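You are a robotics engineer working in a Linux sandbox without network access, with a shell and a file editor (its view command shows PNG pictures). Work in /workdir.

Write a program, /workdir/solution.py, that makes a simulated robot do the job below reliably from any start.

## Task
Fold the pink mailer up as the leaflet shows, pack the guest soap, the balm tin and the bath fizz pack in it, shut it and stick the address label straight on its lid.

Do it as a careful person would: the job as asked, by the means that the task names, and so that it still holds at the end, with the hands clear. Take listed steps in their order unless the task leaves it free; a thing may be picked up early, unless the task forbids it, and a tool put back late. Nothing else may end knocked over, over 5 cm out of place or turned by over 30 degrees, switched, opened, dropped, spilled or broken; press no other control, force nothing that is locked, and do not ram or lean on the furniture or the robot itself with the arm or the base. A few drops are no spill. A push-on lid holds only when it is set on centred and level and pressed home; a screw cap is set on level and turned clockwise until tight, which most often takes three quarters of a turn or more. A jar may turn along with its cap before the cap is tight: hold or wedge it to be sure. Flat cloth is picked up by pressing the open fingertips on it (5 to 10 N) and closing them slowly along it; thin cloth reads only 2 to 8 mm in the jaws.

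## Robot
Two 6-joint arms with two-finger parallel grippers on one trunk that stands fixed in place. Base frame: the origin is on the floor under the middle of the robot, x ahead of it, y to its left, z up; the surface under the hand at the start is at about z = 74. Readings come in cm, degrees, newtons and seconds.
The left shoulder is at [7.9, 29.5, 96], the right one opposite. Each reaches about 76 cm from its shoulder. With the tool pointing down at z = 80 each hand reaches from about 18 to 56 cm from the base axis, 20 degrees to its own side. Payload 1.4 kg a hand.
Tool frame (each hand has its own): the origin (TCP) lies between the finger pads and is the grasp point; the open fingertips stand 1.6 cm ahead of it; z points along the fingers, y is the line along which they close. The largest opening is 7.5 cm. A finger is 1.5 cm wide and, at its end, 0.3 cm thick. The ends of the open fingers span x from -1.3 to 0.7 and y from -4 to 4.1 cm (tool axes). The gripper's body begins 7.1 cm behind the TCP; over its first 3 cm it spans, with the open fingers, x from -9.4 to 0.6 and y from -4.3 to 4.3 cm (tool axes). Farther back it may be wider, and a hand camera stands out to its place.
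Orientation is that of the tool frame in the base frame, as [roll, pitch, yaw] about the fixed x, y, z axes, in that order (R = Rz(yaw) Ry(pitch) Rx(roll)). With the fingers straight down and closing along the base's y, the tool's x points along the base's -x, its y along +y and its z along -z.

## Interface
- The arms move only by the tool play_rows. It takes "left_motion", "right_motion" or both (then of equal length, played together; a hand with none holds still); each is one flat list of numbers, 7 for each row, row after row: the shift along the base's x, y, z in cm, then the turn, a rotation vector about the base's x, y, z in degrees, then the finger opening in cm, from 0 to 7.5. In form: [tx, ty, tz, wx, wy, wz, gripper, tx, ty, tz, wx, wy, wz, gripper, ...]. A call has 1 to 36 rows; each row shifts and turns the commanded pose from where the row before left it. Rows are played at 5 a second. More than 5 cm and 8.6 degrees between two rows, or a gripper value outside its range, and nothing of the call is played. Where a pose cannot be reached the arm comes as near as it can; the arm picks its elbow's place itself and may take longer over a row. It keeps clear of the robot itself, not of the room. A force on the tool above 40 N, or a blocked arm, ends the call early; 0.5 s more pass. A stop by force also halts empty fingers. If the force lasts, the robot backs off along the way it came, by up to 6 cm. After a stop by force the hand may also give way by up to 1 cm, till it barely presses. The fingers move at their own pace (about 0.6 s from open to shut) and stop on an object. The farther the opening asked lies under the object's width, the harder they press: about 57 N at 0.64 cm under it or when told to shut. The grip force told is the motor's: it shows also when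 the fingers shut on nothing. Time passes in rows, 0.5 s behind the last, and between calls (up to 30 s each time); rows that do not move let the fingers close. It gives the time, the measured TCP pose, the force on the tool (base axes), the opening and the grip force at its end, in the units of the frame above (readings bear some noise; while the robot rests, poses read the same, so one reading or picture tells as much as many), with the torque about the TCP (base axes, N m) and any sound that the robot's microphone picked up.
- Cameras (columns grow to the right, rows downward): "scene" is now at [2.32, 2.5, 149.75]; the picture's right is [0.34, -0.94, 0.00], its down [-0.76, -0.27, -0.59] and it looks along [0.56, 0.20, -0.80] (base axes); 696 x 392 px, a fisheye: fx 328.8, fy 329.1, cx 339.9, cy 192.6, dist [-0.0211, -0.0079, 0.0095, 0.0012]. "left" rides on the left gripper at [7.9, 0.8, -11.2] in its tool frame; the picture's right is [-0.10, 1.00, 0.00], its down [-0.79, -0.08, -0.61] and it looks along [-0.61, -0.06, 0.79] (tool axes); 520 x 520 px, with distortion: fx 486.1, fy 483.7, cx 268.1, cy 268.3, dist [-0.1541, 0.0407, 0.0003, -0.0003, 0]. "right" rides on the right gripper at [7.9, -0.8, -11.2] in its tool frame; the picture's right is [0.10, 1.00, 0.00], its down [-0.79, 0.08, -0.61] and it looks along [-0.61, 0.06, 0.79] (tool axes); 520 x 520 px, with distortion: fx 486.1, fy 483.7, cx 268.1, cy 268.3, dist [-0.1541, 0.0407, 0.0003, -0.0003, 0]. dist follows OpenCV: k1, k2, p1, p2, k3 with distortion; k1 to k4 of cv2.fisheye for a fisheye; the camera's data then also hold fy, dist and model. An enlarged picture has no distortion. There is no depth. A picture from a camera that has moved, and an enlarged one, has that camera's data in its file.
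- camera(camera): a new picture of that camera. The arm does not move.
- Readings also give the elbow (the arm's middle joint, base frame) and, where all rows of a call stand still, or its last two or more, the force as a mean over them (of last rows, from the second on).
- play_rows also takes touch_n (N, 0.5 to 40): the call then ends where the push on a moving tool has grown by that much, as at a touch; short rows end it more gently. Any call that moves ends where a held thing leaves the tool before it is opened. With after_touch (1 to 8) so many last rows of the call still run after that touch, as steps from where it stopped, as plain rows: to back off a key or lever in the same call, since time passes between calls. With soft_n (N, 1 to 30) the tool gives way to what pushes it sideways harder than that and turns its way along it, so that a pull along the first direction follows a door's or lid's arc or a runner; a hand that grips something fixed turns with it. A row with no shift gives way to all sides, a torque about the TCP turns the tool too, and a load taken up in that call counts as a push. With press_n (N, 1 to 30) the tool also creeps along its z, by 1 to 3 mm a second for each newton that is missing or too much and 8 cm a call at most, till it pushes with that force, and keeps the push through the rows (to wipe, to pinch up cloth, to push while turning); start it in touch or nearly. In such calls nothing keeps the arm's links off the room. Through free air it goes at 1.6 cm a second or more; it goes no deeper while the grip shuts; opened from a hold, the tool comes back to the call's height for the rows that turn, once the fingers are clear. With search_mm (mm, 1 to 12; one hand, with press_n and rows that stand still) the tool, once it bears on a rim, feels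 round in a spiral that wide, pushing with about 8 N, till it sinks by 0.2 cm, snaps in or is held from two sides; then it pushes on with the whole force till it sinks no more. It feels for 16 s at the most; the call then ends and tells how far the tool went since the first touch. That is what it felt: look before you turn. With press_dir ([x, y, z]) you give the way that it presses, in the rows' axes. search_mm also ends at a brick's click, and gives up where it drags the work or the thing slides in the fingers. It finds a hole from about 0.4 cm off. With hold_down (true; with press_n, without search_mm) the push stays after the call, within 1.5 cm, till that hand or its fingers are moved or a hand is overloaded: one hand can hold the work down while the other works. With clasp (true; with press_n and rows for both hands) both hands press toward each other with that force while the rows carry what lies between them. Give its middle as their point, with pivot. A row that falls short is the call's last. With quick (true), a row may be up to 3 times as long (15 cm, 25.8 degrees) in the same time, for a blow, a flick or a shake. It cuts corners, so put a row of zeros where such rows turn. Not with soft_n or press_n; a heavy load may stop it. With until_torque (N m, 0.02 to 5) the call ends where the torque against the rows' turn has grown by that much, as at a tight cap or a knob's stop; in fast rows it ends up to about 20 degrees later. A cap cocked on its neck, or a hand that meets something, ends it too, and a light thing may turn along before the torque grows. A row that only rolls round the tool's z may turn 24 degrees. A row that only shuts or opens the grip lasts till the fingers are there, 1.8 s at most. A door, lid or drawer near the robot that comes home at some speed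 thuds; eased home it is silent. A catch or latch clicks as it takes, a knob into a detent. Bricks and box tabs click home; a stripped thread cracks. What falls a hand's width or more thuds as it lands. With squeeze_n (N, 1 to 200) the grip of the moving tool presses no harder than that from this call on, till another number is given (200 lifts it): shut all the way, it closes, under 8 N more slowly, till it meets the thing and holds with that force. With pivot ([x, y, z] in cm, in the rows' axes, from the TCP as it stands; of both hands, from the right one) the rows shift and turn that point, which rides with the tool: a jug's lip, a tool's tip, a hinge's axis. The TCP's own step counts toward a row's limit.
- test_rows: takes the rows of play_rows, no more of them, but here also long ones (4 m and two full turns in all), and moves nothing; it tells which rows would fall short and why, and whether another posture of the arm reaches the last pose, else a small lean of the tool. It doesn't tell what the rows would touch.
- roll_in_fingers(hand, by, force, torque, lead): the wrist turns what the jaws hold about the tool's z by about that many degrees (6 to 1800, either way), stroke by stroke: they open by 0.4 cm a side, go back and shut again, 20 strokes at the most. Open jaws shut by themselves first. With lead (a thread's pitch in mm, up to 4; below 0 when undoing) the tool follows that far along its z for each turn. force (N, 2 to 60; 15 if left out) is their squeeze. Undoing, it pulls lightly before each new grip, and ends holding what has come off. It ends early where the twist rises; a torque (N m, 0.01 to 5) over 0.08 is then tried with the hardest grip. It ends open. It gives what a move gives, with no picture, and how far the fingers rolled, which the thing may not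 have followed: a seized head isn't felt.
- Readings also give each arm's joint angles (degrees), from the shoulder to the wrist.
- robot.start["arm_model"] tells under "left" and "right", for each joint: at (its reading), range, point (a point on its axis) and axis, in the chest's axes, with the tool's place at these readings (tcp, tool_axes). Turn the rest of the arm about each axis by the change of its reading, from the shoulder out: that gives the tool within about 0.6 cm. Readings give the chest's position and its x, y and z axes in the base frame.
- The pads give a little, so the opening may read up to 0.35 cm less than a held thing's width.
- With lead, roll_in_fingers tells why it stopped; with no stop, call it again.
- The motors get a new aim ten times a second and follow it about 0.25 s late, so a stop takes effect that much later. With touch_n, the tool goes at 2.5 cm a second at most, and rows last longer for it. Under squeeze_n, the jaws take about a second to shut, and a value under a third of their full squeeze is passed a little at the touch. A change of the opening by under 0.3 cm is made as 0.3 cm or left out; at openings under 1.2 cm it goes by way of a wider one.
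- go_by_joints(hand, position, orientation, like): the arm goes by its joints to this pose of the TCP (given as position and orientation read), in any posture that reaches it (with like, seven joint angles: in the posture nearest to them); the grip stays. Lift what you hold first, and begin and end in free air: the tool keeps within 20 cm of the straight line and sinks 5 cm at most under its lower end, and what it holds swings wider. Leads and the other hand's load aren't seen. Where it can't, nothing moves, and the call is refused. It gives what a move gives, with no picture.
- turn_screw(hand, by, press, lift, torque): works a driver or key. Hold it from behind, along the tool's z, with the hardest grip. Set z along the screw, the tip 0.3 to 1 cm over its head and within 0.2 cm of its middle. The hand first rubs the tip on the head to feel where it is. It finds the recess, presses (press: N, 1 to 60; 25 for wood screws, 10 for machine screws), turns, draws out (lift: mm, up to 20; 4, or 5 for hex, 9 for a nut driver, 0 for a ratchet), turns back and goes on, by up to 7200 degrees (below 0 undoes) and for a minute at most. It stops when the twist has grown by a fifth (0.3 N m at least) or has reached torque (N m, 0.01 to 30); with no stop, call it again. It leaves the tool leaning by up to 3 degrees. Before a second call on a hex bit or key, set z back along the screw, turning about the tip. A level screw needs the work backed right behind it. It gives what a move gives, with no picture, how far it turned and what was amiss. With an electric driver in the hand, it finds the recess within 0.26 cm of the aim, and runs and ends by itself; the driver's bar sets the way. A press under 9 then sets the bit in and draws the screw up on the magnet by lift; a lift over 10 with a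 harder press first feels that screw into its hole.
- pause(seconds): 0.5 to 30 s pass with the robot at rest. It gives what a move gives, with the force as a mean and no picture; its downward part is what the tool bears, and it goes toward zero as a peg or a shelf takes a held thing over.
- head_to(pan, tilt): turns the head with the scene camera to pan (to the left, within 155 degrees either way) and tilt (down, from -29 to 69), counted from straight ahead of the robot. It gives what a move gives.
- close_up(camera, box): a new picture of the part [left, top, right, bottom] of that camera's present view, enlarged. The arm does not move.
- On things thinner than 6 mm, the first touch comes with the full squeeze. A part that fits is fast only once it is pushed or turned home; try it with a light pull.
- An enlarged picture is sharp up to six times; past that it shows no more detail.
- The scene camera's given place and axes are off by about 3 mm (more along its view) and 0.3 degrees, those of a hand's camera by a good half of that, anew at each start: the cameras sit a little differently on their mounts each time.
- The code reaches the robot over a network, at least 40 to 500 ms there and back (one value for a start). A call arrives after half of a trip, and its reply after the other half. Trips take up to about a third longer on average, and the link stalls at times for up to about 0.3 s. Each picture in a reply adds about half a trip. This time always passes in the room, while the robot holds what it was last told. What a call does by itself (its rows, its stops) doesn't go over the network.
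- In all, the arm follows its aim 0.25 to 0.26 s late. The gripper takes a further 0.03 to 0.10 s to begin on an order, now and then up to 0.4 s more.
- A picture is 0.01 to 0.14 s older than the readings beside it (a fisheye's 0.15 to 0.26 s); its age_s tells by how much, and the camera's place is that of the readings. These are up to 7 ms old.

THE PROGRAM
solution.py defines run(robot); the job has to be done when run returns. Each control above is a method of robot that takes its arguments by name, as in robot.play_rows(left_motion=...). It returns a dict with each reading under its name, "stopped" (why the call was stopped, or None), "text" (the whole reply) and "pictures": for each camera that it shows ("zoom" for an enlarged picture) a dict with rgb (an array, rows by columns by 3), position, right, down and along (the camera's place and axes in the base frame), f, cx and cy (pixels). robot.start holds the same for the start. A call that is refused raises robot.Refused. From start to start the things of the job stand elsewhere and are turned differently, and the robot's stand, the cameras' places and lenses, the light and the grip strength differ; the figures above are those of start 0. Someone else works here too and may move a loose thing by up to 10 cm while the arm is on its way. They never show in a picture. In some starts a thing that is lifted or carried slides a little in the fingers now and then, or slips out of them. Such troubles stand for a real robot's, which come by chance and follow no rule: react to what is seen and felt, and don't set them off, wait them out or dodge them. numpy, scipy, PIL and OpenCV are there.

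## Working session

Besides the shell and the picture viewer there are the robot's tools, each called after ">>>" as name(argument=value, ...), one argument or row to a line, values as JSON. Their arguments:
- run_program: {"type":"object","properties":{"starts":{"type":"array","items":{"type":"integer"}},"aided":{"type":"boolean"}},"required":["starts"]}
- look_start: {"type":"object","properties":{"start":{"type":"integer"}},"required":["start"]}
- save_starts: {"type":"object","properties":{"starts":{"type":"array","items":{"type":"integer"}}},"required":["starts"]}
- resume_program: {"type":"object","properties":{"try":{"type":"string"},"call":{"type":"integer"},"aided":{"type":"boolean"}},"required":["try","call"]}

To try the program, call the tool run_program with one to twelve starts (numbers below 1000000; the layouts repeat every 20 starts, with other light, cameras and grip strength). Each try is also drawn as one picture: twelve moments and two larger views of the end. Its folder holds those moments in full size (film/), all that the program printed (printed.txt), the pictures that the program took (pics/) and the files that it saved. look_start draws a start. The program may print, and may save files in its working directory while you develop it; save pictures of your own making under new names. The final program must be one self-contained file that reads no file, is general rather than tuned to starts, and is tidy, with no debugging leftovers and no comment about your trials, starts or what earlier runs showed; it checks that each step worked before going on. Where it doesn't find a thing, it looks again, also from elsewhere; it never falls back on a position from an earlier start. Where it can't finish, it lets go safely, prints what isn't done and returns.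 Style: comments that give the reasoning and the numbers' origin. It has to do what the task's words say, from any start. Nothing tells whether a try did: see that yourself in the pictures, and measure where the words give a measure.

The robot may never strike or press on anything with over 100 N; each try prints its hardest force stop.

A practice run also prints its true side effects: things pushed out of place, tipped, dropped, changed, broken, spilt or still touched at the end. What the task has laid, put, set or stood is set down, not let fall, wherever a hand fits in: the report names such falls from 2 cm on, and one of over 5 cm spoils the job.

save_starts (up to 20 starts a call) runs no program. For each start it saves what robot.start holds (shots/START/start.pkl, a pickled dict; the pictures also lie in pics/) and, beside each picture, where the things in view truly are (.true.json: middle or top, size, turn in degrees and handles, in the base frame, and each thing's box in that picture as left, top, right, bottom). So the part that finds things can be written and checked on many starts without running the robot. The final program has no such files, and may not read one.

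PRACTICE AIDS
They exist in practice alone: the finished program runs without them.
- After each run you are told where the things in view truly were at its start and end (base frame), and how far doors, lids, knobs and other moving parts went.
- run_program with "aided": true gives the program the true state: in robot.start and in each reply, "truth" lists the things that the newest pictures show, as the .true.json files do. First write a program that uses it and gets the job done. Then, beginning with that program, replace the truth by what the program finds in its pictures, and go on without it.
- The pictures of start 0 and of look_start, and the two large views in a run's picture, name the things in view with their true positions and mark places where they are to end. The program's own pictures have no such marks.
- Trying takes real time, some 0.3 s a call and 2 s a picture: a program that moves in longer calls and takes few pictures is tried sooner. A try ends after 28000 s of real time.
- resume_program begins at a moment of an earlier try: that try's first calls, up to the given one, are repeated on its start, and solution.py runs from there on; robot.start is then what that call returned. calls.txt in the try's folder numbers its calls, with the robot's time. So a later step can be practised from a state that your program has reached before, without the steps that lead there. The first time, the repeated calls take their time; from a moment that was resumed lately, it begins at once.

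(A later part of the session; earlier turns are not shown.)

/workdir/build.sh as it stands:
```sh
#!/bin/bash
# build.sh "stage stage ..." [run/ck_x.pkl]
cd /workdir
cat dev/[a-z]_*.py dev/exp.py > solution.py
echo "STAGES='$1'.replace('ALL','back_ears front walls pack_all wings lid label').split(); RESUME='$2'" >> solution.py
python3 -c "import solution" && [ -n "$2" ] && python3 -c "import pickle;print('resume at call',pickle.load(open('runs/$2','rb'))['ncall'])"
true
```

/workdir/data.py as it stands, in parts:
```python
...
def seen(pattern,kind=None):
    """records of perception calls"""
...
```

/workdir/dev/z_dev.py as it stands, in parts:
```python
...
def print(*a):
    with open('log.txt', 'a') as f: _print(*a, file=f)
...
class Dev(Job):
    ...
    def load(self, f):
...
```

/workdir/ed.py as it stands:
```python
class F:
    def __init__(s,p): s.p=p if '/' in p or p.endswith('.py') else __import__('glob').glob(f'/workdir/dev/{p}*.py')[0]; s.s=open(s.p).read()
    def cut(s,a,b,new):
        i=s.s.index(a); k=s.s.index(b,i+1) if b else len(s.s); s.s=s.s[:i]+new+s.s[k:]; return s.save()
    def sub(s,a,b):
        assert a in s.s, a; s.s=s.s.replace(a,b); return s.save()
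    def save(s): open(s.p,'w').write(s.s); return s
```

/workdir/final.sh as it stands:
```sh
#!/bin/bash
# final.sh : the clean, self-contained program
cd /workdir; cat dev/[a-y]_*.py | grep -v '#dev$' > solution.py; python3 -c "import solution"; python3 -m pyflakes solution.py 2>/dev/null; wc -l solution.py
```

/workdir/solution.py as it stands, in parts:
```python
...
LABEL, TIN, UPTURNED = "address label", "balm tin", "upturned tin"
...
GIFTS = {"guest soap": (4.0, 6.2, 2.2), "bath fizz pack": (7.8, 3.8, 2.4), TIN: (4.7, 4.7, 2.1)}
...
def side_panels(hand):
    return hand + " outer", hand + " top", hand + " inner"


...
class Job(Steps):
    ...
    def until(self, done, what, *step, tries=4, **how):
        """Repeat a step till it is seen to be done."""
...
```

```bash
cd /workdir && cat dev/d_watch.py dev/exp.py dev/z_dev.py
```

```text
# ---- Keeping track ---------------------------------------------------------------------------------------------------------------------------------

# After a try at shutting: untouched, with the tuck creased, sprung half open, shut.
LID_STATES = [{"lid": lid, "tuck": tuck} for lid, tuck in ((0, 0), (0, 68), (50, 75), (90, 89))]


class Watch(Rig):
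    """Keeps track of the mailer (box, angles), of the things to handle (places) and of all that is in the way (things)."""

    def hiding(self):
        """The robot's bodies that may hide things from the head."""
        return [part for arm in self.arm.values() for part in arm.parts] + TRUNK[:1]

    def look(self, *loose, behind=()):
        """Find the mailer anew, with the angles of the loose panels, also where it is partly behind some bodies. Gives how far it is from where it
        was expected. A far jump has to be confirmed by a second picture; the third is a wide one."""
        expected, guesses = self.box, LID_STATES if "tuck" in loose else [{}]
        if len(self.rolled) == 2 and self.angles["lid"] < 45 and "lid" not in loose:
            loose = "lid", *loose
        for radius in (21, 21, 40, 21):
            likeness = Likeness(self.zoom(apply(self.box, (4, 0, 3)), radius), self.wood["scene"], [*self.hiding(), *behind])
            fits = [likeness.fit(self.box, self.angles | guess, loose) for guess in guesses]
            before, (self.box, angles) = self.box, max(fits, key=lambda fit: likeness.score(*fit))
            if radius < 30 and apart(before, self.box) < 6 and likeness.share(self.box, angles) > 0.6:
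                self.angles = angles
                return apart(expected, self.box)
        raise Failed("the mailer is not to be seen")

    def approach(self, hand, *path):
        """Bring a hand near the mailer. Unless the other one holds it, someone may have moved it meanwhile."""
        self.go(hand, TRAVEL, *path, rest=0)
        if self.arm[OTHER[hand]].goal[2, 3] > self.table + 20 and self.look() > 1.5:
            raise Failed("the mailer has been moved")

    def support(self, name, place):
        """The height of what a thing lies on at that place: feeder, board, table or the mailer's base."""
        if name == LABEL:
            return self.table + 7.5
        if self.board is None or within(self.board, place, 11.5, 6):
            return self.table + 0.8
        return self.table + CARD * within(self.box, place, 5.6, 8.8)

    def note(self, name, place):
        self.places[name] = place
        self.things["feeder" if name == LABEL else name] = apply(place, FEEDER if name == LABEL else BODIES[name])
        return place

    def find(self, name):
        """Look for a thing where it was last, then all over the table, then with the head turned. After a fall the tin may show its bare bottom."""
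        def guesses():
            if name in self.places:
                yield from product([self.places[name]], guises)
            height = self.table + (7.5 if name == LABEL else 0.8) + 0.7 * BODIES[name][:, 2].max()
            for head, guise in product(((0, 58), (25, 52), (-25, 52), (0, 67), (0, 58)), guises):
                yield from product(candidates(self.overview(*head), self.wood["scene"], guise, height), [guise])

        guises = (TIN, UPTURNED) if name == TIN and name in self.places else (name,)
        for guess, guise in guesses():
            view = self.zoom(guess[:3, 3], 9)
            guess = level(*guess[:2, 3], self.support(name, guess), yaw_of(guess))
            place, share = match_thing(view, self.wood["scene"], guise, guess, (0, 60, 120), hiding=self.hiding())
            if share > (0.35 if guise in GIFTS else 0.65):
                self.guise[name] = guise
                return self.note(name, place)
        raise Failed(f"the {name} is not to be seen")

    def seen_at(self, camera, name, expected):
        """Where a camera sees a thing near its expected place, if it does. What the hand's own camera sees is free of the arm's errors."""
        wood, guise = self.wood[camera], self.guise[name]
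        if camera == "scene":
            place, share = match_thing(self.zoom(expected[:3, 3], 9), wood, guise, expected, hiding=self.hiding())
        else:
            view = self.hand_view(camera)
            nearer = [apply(self.places[gift], BODIES[gift]) for gift in GIFTS
                      if gift != name and 3 < (inv(view.T) @ self.places[gift])[2, 3] < (inv(view.T) @ expected)[2, 3] - 1]
            place, share = match_thing(view, wood, guise, expected, near=True, hiding=self.arm[camera].parts[:4] + nearer)
        if share > 0.35 and np.linalg.norm((place - expected)[:3, 3] / (3, 3, 1.2)) < 1:
            return pose(expected[:3, :3], place[:3, 3]) if name == TIN else place

    def confirm(self, camera, name, expected):
        place = self.seen_at(camera, name, expected)
        if place is None:
            raise Failed(f"the {name} is not where it should be")
        return place

    def survey(self):
        """Find the gifts, their board, the label and the clutter."""
        soap, fizz, tin, _ = (self.find(name)[:3, 3] for name in BODIES)
        # The gifts lie in a row along the board's middle.
        self.board = level(*np.median([soap, fizz, tin], axis=0)[:2], self.table, np.degrees(np.arctan2(*(soap - fizz)[1::-1])))
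        self.things["board"] = apply(self.board, BOARD)
        self.find_clutter()

    def find_clutter(self):
        """Find, in strips of 4 cm, the near edge of whatever stands at the back of the table. Behind it a slope is fenced off that covers both a heap
        of cloth and the leaning leaflet."""
        x, y = np.meshgrid(np.arange(40, 85, 0.5), np.arange(-42, 58, 0.5), indexing="ij")
        self.things = {name: body for name, body in self.things.items() if not name.startswith("clutter")}
        view = self.zoom((55, 0, self.table), 58)
        known = cv2.dilate(shadow(view, self.things.values()), np.ones((17, 17)))
        clutter = (colours(view.rgb, self.wood["scene"])["clutter"] > known).astype(np.uint8)
        clutter = cv2.morphologyEx(view.from_above(x, y, self.table, clutter), cv2.MORPH_OPEN, np.ones((3, 3)))
        for k in range(0, x.shape[1], 8):
            if (rows := np.flatnonzero(clutter[:, k:k + 8].any(1))).size:
                self.things[f"clutter {k}"] = np.array([(x[rows[0], 0] + back, y[0, k] + left, self.table + up)
                                                        for back, up in ((0, 0), (0, 2), (3, 7), (16, 27), (20, 0)) for left in (0, 4)])
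def x_v(j,how=True): j.verbose=how
def x_q(j): j.verbose=False
def x_peek(j,hand='right',u=3,v=8,z=3,head=80,tilt=30,dist=28):
    R=aim(float(head),float(tilt),0)
    j.go(hand,TRAVEL,tool(apply(j.box,(float(u),float(v),float(z))),R,np.array([7.9,0,-11.2])+float(dist)*np.array([-.61,0,.79])),rest=2)
    j.call('camera',camera=hand)
def x_cam(j,hand): j.call('camera',camera=hand)
def x_top(j,hand='right',v=8.3):
    R=jaws(180,35); s=SIDE[hand]; p=fingertip(R,X,0)
    T=j.at((0,s*float(v),5.55),R,p); c=j.clicks
    j.go(hand,BRISK,raised(T,1.5),0,0,SLOW,T)
    for f in (5,12,18,23,28,33):
        j.go(hand,SLOW,(T,Push(-f*Z,p)),rest=2)
        if j.clicks>c+1: break
    j.call('camera',camera=hand); j.call('camera',camera=OTHER[hand])
    j.let_go(hand)
def x_park(j): j.park(*HANDS); j.look()
def x_set(j,x,y,yaw=0): j.box=level(float(x),float(y),74,float(yaw))
def x_g(j,k,v): globals()[k]=float(v)
def x_label(j):
    j.park(*HANDS); j.overview(-40,50); j.zoom((50.7,-42.9,81),9); t=j.truth['address label']; print(t); print([(n,t) for n,t in j.truth.items() if 'pink' not in n and n not in GIFTS and n!='address label'])
    c=np.array(t['centre'])
    for p,R in (((43,-36,86),jaws(90,50)),((44,-44,86),jaws(190,55))):
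        j.go('right',TRAVEL,tool(p,R),rest=2); j.call('camera',camera='right')
def x_wait(j,n=5,dt=2):
    for _ in range(int(n)): j.call('pause',seconds=float(dt)); j.snap('wait',14)
def x_take(j):
    j.box=level(44,0,j.table,28); j.angles.update({k:90 for k in PANELS})
    g=label_grip(-1, -45)
    j.verbose='own'; j.take_label(g,72); j.verbose='zoom'
    j.go('right', CARRY, raised(j.box@LABEL_SPOT,12)@pitched(g,14), rest=3)
    j.seen_at('scene',LABEL,j.arm['right'].now @ inv(g)@about((-1.5, 0, 0), Y, 7))
def x_shut(j,x=45,y=-3): j.box=level(float(x),float(y),j.table,0); j.angles.update({k:90 for k in PANELS}); [j.things.pop(g,0) for g in GIFTS]
G={'soap':'guest soap','fizz':'bath fizz pack','tin':TIN}
def x_grab(j,name):
    j.find(name)
    j.take_gift(name,*j.best([(abs(r)/8+abs(ik('left',j.gift_grip(name,j.places[name],t))[0][5])/200,(OPEN,t,r,0)) for t in range(0,360,30 if name==TIN else 180) for r in (0,6,-6)],lambda job,g:job.take_gift(name,*g)))
def x_drop(j,g,du=0,dv=0,turn=0):
    name=G[g]; x_grab(j,name)
    j.go('left',CARRY,raised(j.gift_grip(name,j.box@level(BERTHS[name][0]+float(du),BERTHS[name][1]+float(dv),CARD,float(turn))),7))
    j.arm['left'].carried=(); j.go('left',OPEN,OPEN,squeeze_n=200); j.park('left'); j.look()
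def x_tip(j,g,deg):
    name=G[g]; x_grab(j,name); deg=float(deg); arm=j.arm['left']
    def T(x,y,yaw,s): return level(x,y,j.table+4.2,yaw)@pose(rot(X,s*deg))@pose(p=-1.1*Z)@inv(j.in_hand)
    o=j.best([(abs(y-18)/10+abs(x-36)/10,(x,y,yaw,s)) for x in range(30,50,4) for y in (14,18,22) for yaw in range(-60,61,15) for s in (1,-1)],lambda job,o:job.go('left',T(*o)))
    j.go('left',CARRY,raised(T(*o),5),STEADY,T(*o)); arm.carried=()
    j.go("left",5.5,5.5,5.5,reachable('left',T(*o)@pose(p=-5*Z)),squeeze_n=200); j.park('left'); j.zoom((o[0],o[1],75),12); print(j.truth.get(name))
def x_pack(j,g):
    name=G[g]; j.until(lambda: j.packed(name), f"pack the {name}", j.pack, name, tries=3); j.things.pop(name,None); print(j.truth.get(name))
def x_flip(j):
    j.find(TIN); arm=j.arm['left']
    j.take_gift(TIN,*j.best([(0,(OPEN,t,0,22)) for t in range(0,360,15)],lambda job,g:job.take_gift(TIN,*g)))
    T=j.best([(abs(y-18)/10+abs(x-38)/10,pose(jaws(h,-62),(x,y,j.table+6.5))) for x in range(30,50,4) for y in (14,18,22) for h in range(-120,121,15)],lambda job,T:job.go('left',T))
    j.go('left',CARRY,raised(T,5),STEADY,T); arm.carried=()
    j.go('left',OPEN,OPEN,OPEN,raised(T,6),squeeze_n=200); j.park('left'); j.zoom(T[:3,3]-4*Z,14); print(j.truth.get(TIN))


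import pickle, os, time, json, copy
np.set_printoptions(precision=2, suppress=True, linewidth=220)
_print = print; DEBUG = os.environ.get('DBG')
def print(*a):
    with open('log.txt', 'a') as f: _print(*a, file=f)
SHORT = {'front wall': 'F', 'back wall': 'B', 'lid': 'Lid', 'left outer wall': 'Lo', 'left wall top': 'Lt', 'left inner wall': 'Li', 'right outer wall': 'Ro', 'right wall top': 'Rt', 'right inner wall': 'Ri',
         'left front ear': 'LFe', 'left back ear': 'LBe', 'right front ear': 'RFe', 'right back ear': 'RBe', 'left lid wing': 'Lw', 'right lid wing': 'Rw'}
KNOWN = ('stops so far', 'time', 'left_', 'right_', 'chest', 'head', 'right joints', 'left joints', 'taken')
STUFF=[np.array([(x,y,z) for x,y in((27,-30),(38,-25),(62,-25),(62,-55),(27,-55)) for z in(74,81.5)]), block((28,66),(23,52),(74,77.2))]
gaps=lambda a,b: Fences(b).gaps(a)
def pname(n): return n[12:].replace(' wall', '').replace('lid wing', 'wing').replace(' flap', '')
JOB = [None]
def record(kind, view, **d):
    j = JOB[0]
    if j is None: return
    jpg = cv2.imencode('.jpg', view.rgb.astype(np.uint8)[..., ::-1], [cv2.IMWRITE_JPEG_QUALITY, 96, cv2.IMWRITE_JPEG_SAMPLING_FACTOR, cv2.IMWRITE_JPEG_SAMPLING_FACTOR_444])[1]
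    with open('seen.pkl', 'ab') as f: pickle.dump(d | dict(kind=kind, n=j.ncall, stage=j.stage, jpg=jpg, view={k: v for k, v in view.__dict__.items() if k != 'rgb'}, truth=j.truth, box=j.box, angles=dict(j.angles), loose=getattr(j, 'loose', ()), table=j.table, e0=getattr(j, 'e0', None)), f)
_init, _match = Likeness.__init__, match_thing
def _rec_init(self, view, wood, hiding): record('look', view, wood=wood, hiding=hiding); _init(self, view, wood, hiding)
Likeness.__init__ = _rec_init
def match_thing(view, wood, name, guess, *a, **k):
    r = _match(view, wood, name, guess, *a, **k); record('thing', view, wood=wood, name=name, guess=guess, a=a, k=k, result=r); return r
class Dev(Job):
    ncall = 0; truth = {}; verbose = False; t = 0
    def call(self, name, **kw):
        r = Job.call(self, name, **kw)
        self.last = {k: v for k, v in r.items() if 'gripper' in k} or getattr(self, 'last', {}); self.ncall += 1; self.t = r.get('time', self.t)
        if r.get('truth'): self.truth = self.truth | {t['name']: t | {'at': self.ncall} for t in r['truth']}
        extra = [l for l in r['text'].split('\n') if not l.startswith(KNOWN) and 'of its own' not in l]
        if extra: print('   !!', self.ncall, extra)
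        if name in ('close_up', 'camera'):
            with open('truths.jsonl', 'a') as f: f.write(json.dumps([self.ncall, sorted(os.listdir('pics'))[-1], r.get('truth')]) + '\n')
        if name == 'play_rows':
            with open('arms.pkl', 'ab') as f: pickle.dump((self.ncall, {h: dict(a.__dict__) for h, a in self.arm.items()}, getattr(self, 'box', None), {k: v for k, v in self.__dict__.items() if k in ('angles', 'holder', 'rolled', 'places', 'things', 'clicks', 'taken', 'in_hand')}), f)
            moved = [h for h in HANDS if h + '_motion' in kw]
            if self.verbose == 'own': self.call('camera', camera=moved[0])
            if self.verbose == 'other': self.call('camera', camera=OTHER[moved[0]])
            if self.verbose == 'zoom': self.zoom(apply(self.arm[moved[0]].now, TIP), 12)
            if self.verbose: self.show(moved)
        return r
    worst = {}
    def dev_check(self, hands):
        P = {h: arm_parts(h, a.q, a.grip) for h, a in self.arm.items()}
        def note(k, g):
            if g.min() < self.worst.get(k, (99,))[0]: self.worst[k] = (round(float(g.min()), 1), [int(i) for i in np.unravel_index(g.argmin(), g.shape)], self.ncall + 1)
        note('hands', gaps(P['left'], P['right']))
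        C = {h: arm_parts(h, ik(h, hands[h][1] if h in hands else a.sent)[0], a.grip) for h, a in self.arm.items()}
        note('cmd hands', gaps(C['left'], C['right']))
        for h in hands:
            q = self.arm[h].q
            note('cmd trunk', gaps(C[h], TRUNK)[:, 0])
            note('trunk', gaps(P[h], TRUNK)[:, 0]); note('table', np.array([p[:, 2].min() - 74 + 9 * (k < 4) for k, p in enumerate(P[h])]))
            if self.box is not None: note('card', gaps(P[h], list(panel_bodies(self.box, self.angles).values())) + 9 * (np.arange(len(P[h])) < 2)[:, None])
            note('stuff', gaps(P[h], list(self.things.values()) or TRUNK))
            note('joint', np.minimum(q - LOW, HIGH - q))
    def show(self, hands=(), tag=''):
        s = f'{self.ncall} {tag}'
        for h in hands:
            a = self.arm[h]; Bi = inv(self.box)
            P = TIP + a.push[3:]; p = apply(Bi @ a.now, P)
            s += f' {h[0]}{p.round(1)} e{(p - apply(Bi @ a.goal, P)).round(1)} r{(self.box[:3, :3].T @ between(a.goal, a.now)[3:]).round().astype(int)} f{(self.box[:3, :3].T @ a.load()).round(1)} w{a.width:.1f}/{self.last[h + "_gripper_force"]:.0f}'
        m = self.truth.get('pink mailer'); b = ''
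        if m: b += f" box{apply(inv(self.box), m['centre']).round(1)} {m['yaw'] + 90 - yaw_of(self.box):.0f}/{m['tilt']}"
        b += ' ' + ' '.join(f"{SHORT.get(n[12:], n[12:])}{'=' if t.get('at') == self.ncall else '~'}{t['now']:.0f}" for n, t in sorted(self.truth.items()) if abs(t.get('now', 0)) > 2.5)
        t = self.truth.get('address label')
        if t and t['at'] == self.ncall and t['centre'][2] != 81.5: b += f" label{t['centre']} {t['yaw'] + 90}/{t['tilt']} {t['foot_top_z']}"
        for n in GIFTS:
            t = self.truth.get(n); p = t and apply(inv(self.true_box()), t['centre'])
            if t and t['at'] == self.ncall and (abs(p[1]) < 9 or p[2] > 3) and not self.angles['left wing'] > 9: b += f" {n.split()[1]}{p.round(1)}/{t['tilt']}"
        if tag or b != getattr(self, 'shown', ''): s += b
        self.shown = b
        print(' '.join(s.split()))
    def true_box(self):
        m = self.truth['pink mailer']; return level(*m['centre'][:2], self.table, m['yaw'] + 90)
    def look(self, *loose, **k):
        self.loose = loose; far = Job.look(self, *loose, **k)
        if 'pink mailer' in self.truth:
            e = between(self.true_box(), self.box)[[0, 1, 5]]; self.e0 = getattr(self, 'e0', e)
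            bad = [f"{k}:{t['now']:.0f}>{self.angles[k]:.0f}" for n, t in self.truth.items() if (k := pname(n)) in PANELS and t['at'] == self.ncall and abs(t['now'] - self.angles[k]) > (5 if k in loose else 14)]
            if bad or np.linalg.norm((e - self.e0) / (1, 1, 4)) > .55: print('   SEE', self.ncall, (e - self.e0).round(1), *bad)
            self.show(tag='@ ' + sorted(os.listdir('pics'))[-1][:3])
        else: print(self.ncall, '@', sorted(os.listdir('pics'))[-1][:3], f'box{self.box[:2, 3].round(1)} {yaw_of(self.box):.0f}', *(f"{''.join(w[0] for w in k.title().split())}={self.angles[k]:.0f}" for k in PANELS if self.angles[k]))
        return far
    def seen_at(self, hand, name, expected):
        T = Job.seen_at(self, hand, name, expected); print('   confirm', self.ncall, name.split()[1], T if T is None else between(expected, T)[[0, 1, 2, 5]].round(1)); return T
    def snap(self, tag='', radius=19):
        self.zoom(apply(self.box, (2, 0, 4)), radius); self.show(tag='@' + tag + ' ' + sorted(os.listdir('pics'))[-1][:3])
    def save(self, tag):
        pickle.dump({k: v for k, v in self.__dict__.items() if k not in ('robot', 'arm', 'scene')} | {'_arm': {h: a.__dict__ for h, a in self.arm.items()}, '_scene': self.scene.__dict__}, open(f'ck_{tag}.pkl', 'wb'))
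        print(f'== {tag} done: call {self.ncall} t {self.t}'); self.worst.clear()
    def load(self, f):
        d = pickle.load(open(f, 'rb'))
        for h, a in d.pop('_arm').items(): self.arm[h].__dict__.update(a); self.arm[h].push = np.r_[self.arm[h].push, 0, 0, 0][:6]
        self.scene = View.__new__(View); self.scene.__dict__.update(d.pop('_scene'))
        self.__dict__.update(d)
        if hasattr(self.arm['left'], 'give'):
            from types import SimpleNamespace as NS
            c = pickle.load(open('/workdir/cal.pkl', 'rb'))[int(re.search(r'start(\d+)', f)[1])]
            for a in self.arm.values(): del a.give
            D = self.adjust(c['blank'], NS(**c['above'], view=NS(T=c['above']['T'])), [(self.arm[h], q, w, o, NS(**s)) for h, q, w, o, s in c['sights']]) @ inv(c['blank'])
            self.box = D @ self.box; self.places = {k: D @ T for k, T in self.places.items()}; self.__dict__.pop('e0', 0)
            for h, a in self.arm.items(): a.q = ik(h, a.now)[0]

def run(robot):
    j = JOB[0] = Dev(robot)
    if RESUME: j.load('/workdir/runs/' + RESUME)
    try:
        for st in STAGES:
            name, *args = st.split(':'); j.stage = st
            globals()[name](j, *args) if name.startswith('x_') else getattr(j, name)(*args)
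            j.save(st.replace(':', '_'))
    except Exception:
        import traceback; L = traceback.format_exc().splitlines(); print(L[-1], *[l.split()[-1] for l in L if l.startswith('  File')][1:])
        j.snap('fail')
    robot.head_to(pan=150, tilt=0)

VS = {}
def V(value, lo, hi):
    import sys; f = sys._getframe(1)
    return VS.setdefault((f.f_code.co_name, f.f_lineno, f.f_lasti), [value, lo, hi])[0]

def _load(self):
    lag = ik(self.hand, self.sent)[0] - self.q_read - self.bias - self.friction * self.way
    J = jacobian(self.hand, self.q_read, TIP + self.push[3:])[:3].T
    return np.linalg.lstsq(J / (STIFFNESS * self.friction)[:, None], lag / self.friction, rcond=None)[0]
Arm.load = _load
```

```bash
cd /workdir && ./build.sh "x_pack:soap x_tip:fizz:72 x_pack:fizz x_flip x_pack:tin" 129_start31/ck_set_for_packing.pkl; ls runs/129_start31 | head -30
```

```text
resume at call 228
arms.pkl
calls.txt
ck_set_for_packing.pkl
ck_x_drop_soap_0_0_15.pkl
ck_x_q.pkl
film
film.png
log.txt
pics
printed.txt
seen.pkl
solution.py
truths.jsonl
```

>>> resume_program(
  try="129_start31",
  call=228,
  aided=true,
)

```text
start 31: the program ran to its end; ended at 745 s after 114 calls; force stops 0; side effects: none; picture: runs/131_start31/film.png
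truly, at the start (base frame, cm): pink mailer middle [33.3, 1.5, 74.1], turned -95.0 degrees; guest soap middle [45.3, 34.4, 75.9], turned -127.0 degrees; pink mailer inside top [33.7, 1.5, 74.3], turned -95.0 degrees; balm tin middle [51.6, 29.7, 75.8], turned -127.0 degrees; bath fizz pack middle [57.8, 25.0, 76.0], turned -127.0 degrees; pink mailer right front ear middle [24.2, -8.7, 74.1], turned to -0.0 degrees (shut 90.0, open 0.0); pink mailer right outer wall middle [32.3, -9.9, 74.1], turned to -0.0 degrees (shut 90.0, open 0.0); pink mailer front wall middle [25.1, 2.3, 74.1], turned to -0.0 degrees (shut 90.0, open 0.0); pink mailer right wall top middle [32.1, -12.9, 74.1], turned to 0.0 degrees (shut 90.0, open 0.0); pink mailer right inner wall middle [31.8, -15.8, 74.1], turned to 0.0 degrees (shut 90.0, open 0.0); pink mailer right back ear middle [40.5, -10.1, 74.1], turned to 0.0 degrees (shut 90.0, open 0.0); pink mailer back wall middle [41.6, 0.8, 74.1], turned to -0.0 degrees (shut 90.0, open 0.0); pink mailer left front ear middle [26.2, 13.2, 74.1], turned to -0.0 degrees (shut 90.0, open 0.0); pink mailer left outer wall middle [34.3, 13.0, 74.1], turned to -0.0 degrees (shut 90.0, open 0.0); pink mailer right lid wing middle [49.0, -9.5, 74.1], turned to 0.0 degrees (shut 90.0, open 0.0); pink mailer left wall top middle [34.6, 16.0, 74.1], turned to 0.0 degrees (shut 90.0, open 0.0)
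truly, at the end (base frame, cm): pink mailer middle [42.0, -0.6, 74.1], turned -89.0 degrees; guest soap middle [45.6, -3.2, 75.4], turned -89.0 degrees; pink mailer inside top [42.4, -0.6, 74.3], turned -89.0 degrees; balm tin middle [41.2, -2.9, 75.4], turned -146.0 degrees; bath fizz pack middle [43.1, 2.7, 75.5], turned -180.0 degrees; address label middle [50.7, -42.9, 81.5], turned -78.0 degrees; label feeder middle [54.4, -42.2, 77.7], turned -78.0 degrees; gift board middle [51.6, 29.7, 74.4], turned -127.0 degrees; pink mailer right lid wing middle [48.0, -10.1, 85.1], turned to 0.0 degrees (shut 90.0, open 0.0); pink mailer right wall top middle [42.2, -9.1, 79.5], turned to 81.4 degrees (shut 90.0, open 0.0); pink mailer right front ear middle [39.0, -9.2, 76.7], turned to 89.5 degrees (shut 90.0, open 0.0); pink mailer left lid wing middle [47.7, 9.1, 85.1], turned to 0.0 degrees (shut 90.0, open 0.0)
truly, parts that move: pink mailer right front ear turns from 90 (shut) to 0 (open) degrees: -0 at the start, -0 to 89.8 on the way, 89.5 at the end; pink mailer right outer wall turns from 90 (shut) to 0 (open) degrees: -0 at the start, -0 to 90.4 on the way, 89.5 at the end; pink mailer front wall turns from 90 (shut) to 0 (open) degrees: -0 at the start, -0 to 89.3 on the way, 89.3 at the end; pink mailer right wall top turns from 90 (shut) to 0 (open) degrees: 0 at the start, 0 to 81.4 on the way, 81.4 at the end; pink mailer right inner wall turns from 90 (shut) to 0 (open) degrees: 0 at the start, 0 to 99.2 on the way, 97.8 at the end; pink mailer right back ear turns from 90 (shut) to 0 (open) degrees: 0 at the start, 0 to 0 on the way, 0 at the end; pink mailer back wall turns from 90 (shut) to 0 (open) degrees: -0 at the start, -0 to 89.2 on the way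, 89.2 at the end; pink mailer left front ear turns from 90 (shut) to 0 (open) degrees: -0 at the start, -0 to 89.5 on the way, 89.5 at the end
```

```bash
cd /workdir && cut -c1-260 runs/131_start31/log.txt | sed 's/ B=.*Rt=[0-9]*//' | grep -v SEE | head -70
```

```text
   confirm 231 soap [ 0.4 -0.4 -0.2  5. ]
237 @ 280 box[0.2 0. 0.1] -0/0 soap[ 2. -2.4 8.5]/4
   confirm 238 soap [ 0.5  0.  -0.1  1. ]
242 @ 285 box[0.1 0.1 0.1] 0/0 B~89 F~89 LBe~90 LFe~90 Li~98 Lo~90 Lt~81 RBe~90 RFe=90 Ri~98 Ro~90 Rt=81 soap[ 2.7 -2.5 1.4]/0
{'name': 'guest soap', 'centre': [44.6, -3.1, 75.4], 'size': [6.2, 4.0, 2.2], 'yaw': -91.0, 'tilt': 0, 'foot_top_z': [74.3, 76.5], 'at': 243}
== x_pack_soap done: call 243 t 558.6
   confirm 246 fizz [-0.1  0.1 -0.1  0. ]
{'name': 'bath fizz pack', 'centre': [34.1, 16.0, 75.2], 'size': [7.8, 3.8, 2.4], 'yaw': 162.0, 'tilt': 0, 'foot_top_z': [74.0, 76.4], 'at': 254}
== x_tip_fizz_72 done: call 254 t 589.6
   best x_pack:fizz 1.0 [7.5, 0, 0, -8] {}
   confirm 259 fizz None
Mishap while trying to pack the bath fizz pack: the bath fizz pack is not where it should be.
262 @ 306 box[0.1 0.1 0.1] 0/0 B~89 F~89 LBe~90 LFe~90 Li~98 Lo~90 Lt~81 RBe~90 RFe=90 Ri~98 Ro~90 Rt=81 soap[ 2.7 -2.5 1.4]/0
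   confirm 265 fizz [ 0.   0.  -0.2  0. ]
271 @ 315 box[0.1 0.1 0.1] 0/0 soap[ 2.7 -2.5 1.4]/0 fizz[0.8 3.5 8.6]/0
   confirm 272 fizz [ 0.3  0.  -0.1  0. ]
276 @ 321 box[0.1 0.1 0.1] 0/0 B~89 F~89 LBe~90 LFe~90 Li~98 Lo~90 Lt~81 RBe~90 RFe=90 Ri~98 Ro~90 Rt=81 soap[ 2.7 -2.5 1.4]/0 fizz[1.2 3.3 1.5]/0
{'name': 'bath fizz pack', 'centre': [43.0, 2.7, 75.5], 'size': [7.8, 3.8, 2.4], 'yaw': -180.0, 'tilt': 0, 'foot_top_z': [74.3, 76.7], 'at': 277}
== x_pack_fizz done: call 277 t 634.7
   confirm 280 tin [-0.1  0.1 -0.1  0. ]
   nominal x_flip 0.0 {'board': 1.3}
   nominal x_flip 0.0 {'board': 1.1}
   nominal x_flip 0.0 {'board': 1.0}
{'name': 'balm tin', 'centre': [39.4, 18.3, 80.0], 'size': [4.7, 4.7, 2.1], 'yaw': 150.0, 'tilt': 111, 'foot_top_z': [76.6, 83.4], 'at': 286}
== x_flip done: call 289 t 673.8
   confirm 297 tin [0.  0.2 0.  0. ]
303 @ 349 box[ 0.1 -0. 0.1] -0/0 soap[ 2.7 -2.5 1.4]/0 fizz[1.2 3.3 1.5]/0 tin[-1.5 -2.5 8.8]/180
   confirm 304 tin [ 0.2  0.  -0.2  0. ]
308 @ 354 box[0.1 0.1 0.1] -0/0 B~89 F~89 LBe~90 LFe~90 Li~98 Lo~90 Lt~81 RBe~90 RFe=90 Ri~98 Ro~90 Rt=81 soap[ 3.6 -2.7 1.4]/0 fizz[1.2 3.3 1.5]/0 tin[-0.8 -2.3 1.4]/180
Mishap while trying to pack the balm tin: the balm tin is not to be seen.
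341 @ 387 box[0.1 0.2 0.1] -0/0 B~89 F~89 LBe~90 LFe~90 Li~98 Lo~90 Lt~81 RBe~90 RFe=90 Ri~98 Ro~90 Rt=81 soap[ 3.6 -2.7 1.4]/0 fizz[1.2 3.3 1.5]/0 tin[-0.8 -2.3 1.4]/180
{'name': 'balm tin', 'centre': [41.2, -2.9, 75.4], 'size': [4.7, 4.7, 2.1], 'yaw': -146.0, 'tilt': 180, 'foot_top_z': [74.3, 76.4], 'at': 341}
== x_pack_tin done: call 341 t 736.8
```

View /workdir/runs/131_start31/film.png

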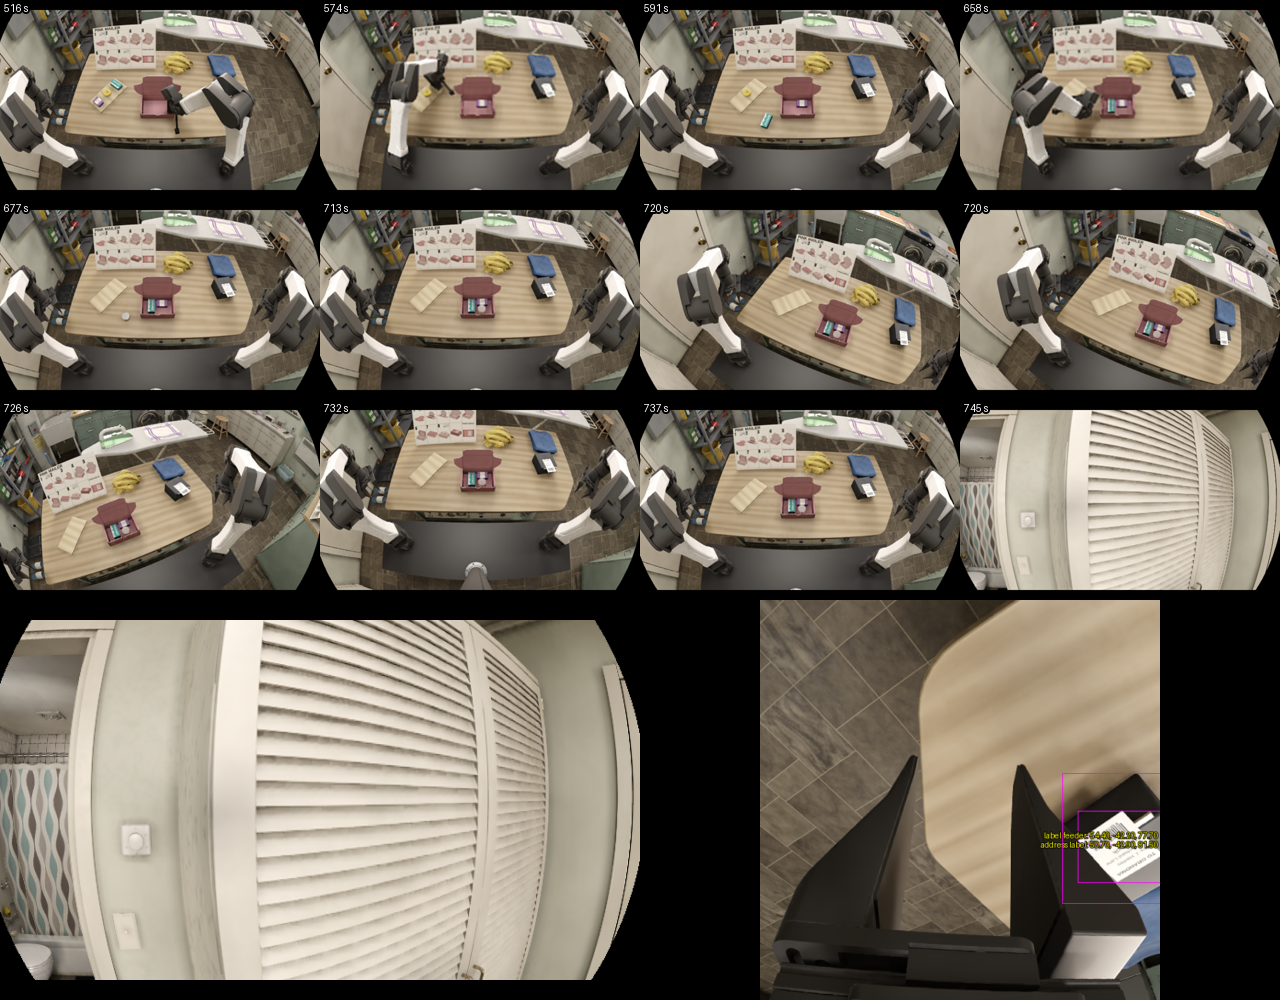

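```bash
cd /workdir && cat > /tmp/a.py <<'E'
import pickle,sys,numpy as np,cv2
f=open('runs/131_start31/seen.pkl','rb');R=[]
while 1:
    try:R.append(pickle.load(f))
    except EOFError:break
ims=[]
for r in R:
    if r['kind']=='thing' and 253<r['n']<316:
        t=r['truth'].get(r['name']) or r['truth'].get('balm tin')
        print(r['n'],r['name'],r['guess'][:3,3].round(1),r['result'][0][:3,3].round(1),round(r['result'][1],2),t['centre'],t['yaw'])
        if r['n'] in(255,256,259,309,310): ims.append(cv2.resize(cv2.imdecode(r['jpg'],1),(400,300)))
cv2.imwrite('pics/m.png',np.hstack(ims))
E
python3 /tmp/a.py; sed -n '/^def colours/,/^def [a-bd-z]/p' dev/c_see.py; sed -n '/^def match_thing/,$p' dev/c_see.py
```

```text
255 bath fizz pack [58.  25.1 74.8] [64.3 23.4 74.8] 0.0 [34.1, 16.0, 75.2] 162.0
257 bath fizz pack [33.8 15.7 74. ] [34. 16. 74.] 0.75 [34.1, 16.0, 75.2] 162.0
259 bath fizz pack [34. 16. 74.] [38.4 16.  76.6] 0.48 [41.5, 14.7, 75.2] 162.0
263 bath fizz pack [34. 16. 74.] [41.5 14.7 74. ] 0.73 [41.5, 14.7, 75.2] 162.0
265 bath fizz pack [41.5 14.7 74. ] [41.6 14.8 73.8] 0.78 [41.5, 14.7, 75.2] 162.0
272 bath fizz pack [42.6  2.8 81.3] [42.8  2.8 81.2] 0.68 [42.6, 2.9, 82.6] -180.0
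277 bath fizz pack [42.3  2.9 74.3] [44.   2.6 74.3] 0.61 [43.0, 2.7, 75.5] -180.0
278 balm tin [51.6 29.8 74.8] [51.7 29.8 74.8] 0.94 [51.6, 29.7, 75.8] -127.0
280 balm tin [51.7 29.8 74.8] [51.6 29.9 74.7] 0.97 [51.6, 29.7, 75.8] -127.0
290 balm tin [51.7 29.8 74.8] [69.1 38.1 74.8] 0.0 [39.4, 18.3, 80.0] 150.0
291 upturned tin [51.7 29.8 74.8] [58.5 24.7 74.8] 0.0 [39.4, 18.3, 80.0] 150.0
294 upturned tin [74.1 59.2 74. ] [77.6 59.1 74. ] 0.07 [39.4, 18.3, 80.0] 150.0
295 upturned tin [36.6 16.8 74. ] [36.3 16.6 74. ] 0.76 [39.4, 18.3, 80.0] 150.0
297 upturned tin [36.3 16.6 74. ] [36.4 16.9 74. ] 0.93 [39.4, 18.3, 80.0] 150.0
304 upturned tin [40.1 -3.2 81.9] [40.3 -3.1 81.7] 0.77 [40.4, -3.1, 82.8] -146.0
309 balm tin [40.2 -2.8 74.3] [41.9 -3.1 74.3] 0.0 [41.2, -2.9, 75.4] -146.0
310 upturned tin [40.2 -2.8 74.3] [42.4 -3.1 74.3] 0.61 [41.2, -2.9, 75.4] -146.0
313 upturned tin [43.4 -3.  74.3] [42.4 -3.1 74.3] 0.61 [41.2, -2.9, 75.4] -146.0
314 upturned tin [74.1 59.  74. ] [77.6 59.1 74. ] 0.07 [41.2, -2.9, 75.4] -146.0
315 upturned tin [34.4 59.5 74. ] [32.2 60.1 74. ] 0.25 [41.2, -2.9, 75.4] -146.0
def colours(rgb, wood):
    """Masks of the colours that matter. Red and blue are taken against green, and all against the table's wood, which cancels the light's cast."""
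    ratio = np.log((cv2.GaussianBlur(rgb, (0, 0), 1) + 8) / (wood + 8))
    red, blue, light = ratio[..., 0] - ratio[..., 1], ratio[..., 2] - ratio[..., 1], ratio.mean(-1)
    grey = (blue - red > 0.11) & (blue > 0.04) & (blue < 0.33) & (abs(red + 0.09) < 0.11)
    paper = light > np.maximum(-0.25, cv2.dilate(light, np.ones((len(light) // 4,) * 2)) - 0.3)
    yellow = (blue < -0.27) & (red < 0.2)
    return {"guest soap": (blue > 0.29) & (red > 0.03),
            "bath fizz pack": (red < -0.25) & (blue < 0.25) & (light > -1.6),
            TIN: yellow,
            UPTURNED: yellow | grey & (blue - red > 0.15),
            LABEL: grey & paper,
            "dark": (blue > 0) & (light < -0.4) | grey & ~paper,
            "clutter": (grey | (blue < -0.25)) & (light > -0.6) | (blue > 0.33) & (red < 0)}


def candidates(view, wood, name, z):
    """Middles of the patches, seen from above at height z, that have a thing's colour and about its size; the likeliest first."""
    x, y = np.meshgrid(np.arange(15, 75, 0.25), np.arange(-65, 65, 0.25), indexing="ij")
    masks = colours(view.from_above(x, y, z), wood)
    mask = masks[name].astype(np.uint8)
    mask = cv2.morphologyEx(cv2.morphologyEx(mask, cv2.MORPH_OPEN, np.ones((3, 3))), cv2.MORPH_CLOSE, np.ones((15, 15)))
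    _, _, stats, middles = cv2.connectedComponentsWithStats(mask)
    misfit = abs(np.log(stats[:, cv2.CC_STAT_AREA] / 16 / np.ptp(COLOURED[name][:, :2], axis=0).prod()))
    if name == LABEL:
        misfit += 1 - 3 * cv2.blur(masks["dark"].astype(np.float32), (60, 60))[tuple(middles[:, ::-1].astype(int).T)].clip(0, 0.4)
    return [level(15 + middles[k, 1] / 4, -65 + middles[k, 0] / 4, z, 0) for k in np.argsort(misfit)[:6] if misfit[k] < 1.1]


def match_thing(view, wood, name, guess, turns=(0,), near=False, hiding=()):
def match_thing(view, wood, name, guess, turns=(0,), near=False, hiding=()):
    """The place near guess where a thing's outline covers most of its colour, and that colour's share in it, less what spills over.
    White is part of the wrappers, so it counts a little for them. Only a near camera can also tell the distance."""
    masks, free = colours(view.rgb, wood), shadow(view, hiding) == 0
    worth = np.select([masks[name], masks[LABEL]], [1, 0.3], -1).astype(np.float32)
    worth = cv2.morphologyEx(worth, cv2.MORPH_CLOSE, np.ones((9, 9))) * free
    body, ray = COLOURED[name], unit((guess - view.T)[:3, 3])
    across = unit(np.cross(ray, Z))
    axes = np.c_[across, np.cross(across, ray), ray] if near else guess[:3, :3] * (1, 1, 0)

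    def place(x):
        return pose(p=axes @ x[:3]) @ guess @ pose(rot(Z, x[3]))

    def cover(body, x):
        return shadow(view, [apply(place(x), body)]) > 0

    def matt(x):
        """From near by, the tin's top mirrors the lamp or the dark hand: where it has no colour, it is left out."""
        return cover(body, x) > (cover(GLOSSY[name], x) & ~masks[name] if name in GLOSSY and near else False)

    def score(x):
        return worth[matt(x)].sum() - 30 * abs(x[:2]).sum() - 700 * x[2] ** 2

    x = max((climb(score, np.r_[0., 0, 0, turn], (0.5, 0.5, 0.5, 8), 5) for turn in turns), key=lambda found: found[1])[0]
    if name == LABEL and len(turns) > 1:
        x = max(x, x + (0, 0, 0, 180), key=lambda x: masks["dark"][cover(FEEDER, x)].sum())
    spill = masks[name][cover(body * (1.4, 1.4, 1), x) > cover(body, x)].sum()
    return place(x), (masks[name][matt(x) & free].sum() - 1.5 * spill) / ((matt(x) & free).sum() + 100)
```

View /workdir/pics/m.png

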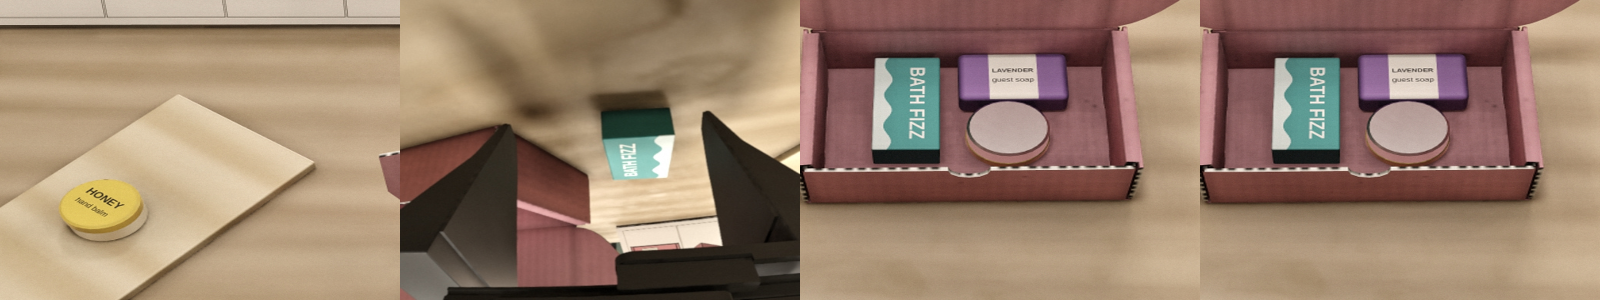

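```bash
cd /workdir && PYTHONPATH=. python3 - <<'E'
from ed import F
F('d_watch').sub("if share > (0.35 if guise in GIFTS else 0.65):","if share > {LABEL: 0.65, UPTURNED: 0.55}.get(guise, 0.35):")
F('f_').sub('''        self.until(lambda: hand in self.rolled, f"roll the {hand} wall", self.roll_side, hand, loose=(*side_panels(hand), "front"), hands=[hand], tries=3)
''','''        loose = *side_panels(hand), "front"
        self.until(lambda: hand in self.rolled, f"roll the {hand} wall", self.roll_side, hand, loose=loose, hands=[hand], tries=3)
''')
E
python3 dry.py ALL 11 | tail -5; ./final.sh; awk 'length>150' solution.py; cp solution.py solution_clean_2.py; cp -r dev dev_bak_131
```

```text
   walls t=342 hands=0.4[4, 6]@104 cmd hands=1.7[11, 11]@126 cmd trunk=1.9[9]@127 card=-3.5[3, 13]@128
   pack_all t=423 card=-0.9[2, 13]@155 stuff=0.5[0, 3]@159
   wings t=527 cmd trunk=0.7[9]@187 card=-1.4[2, 16]@221
   lid t=580 card=-0.5[2, 3]@231 joint=6.8[3]@232
   label t=642 cmd hands=0.3[3, 0]@247 card=0.2[3, 3]@247 stuff=0.9[0, 0]@241 joint=4.8[5]@247
2146 solution.py
```

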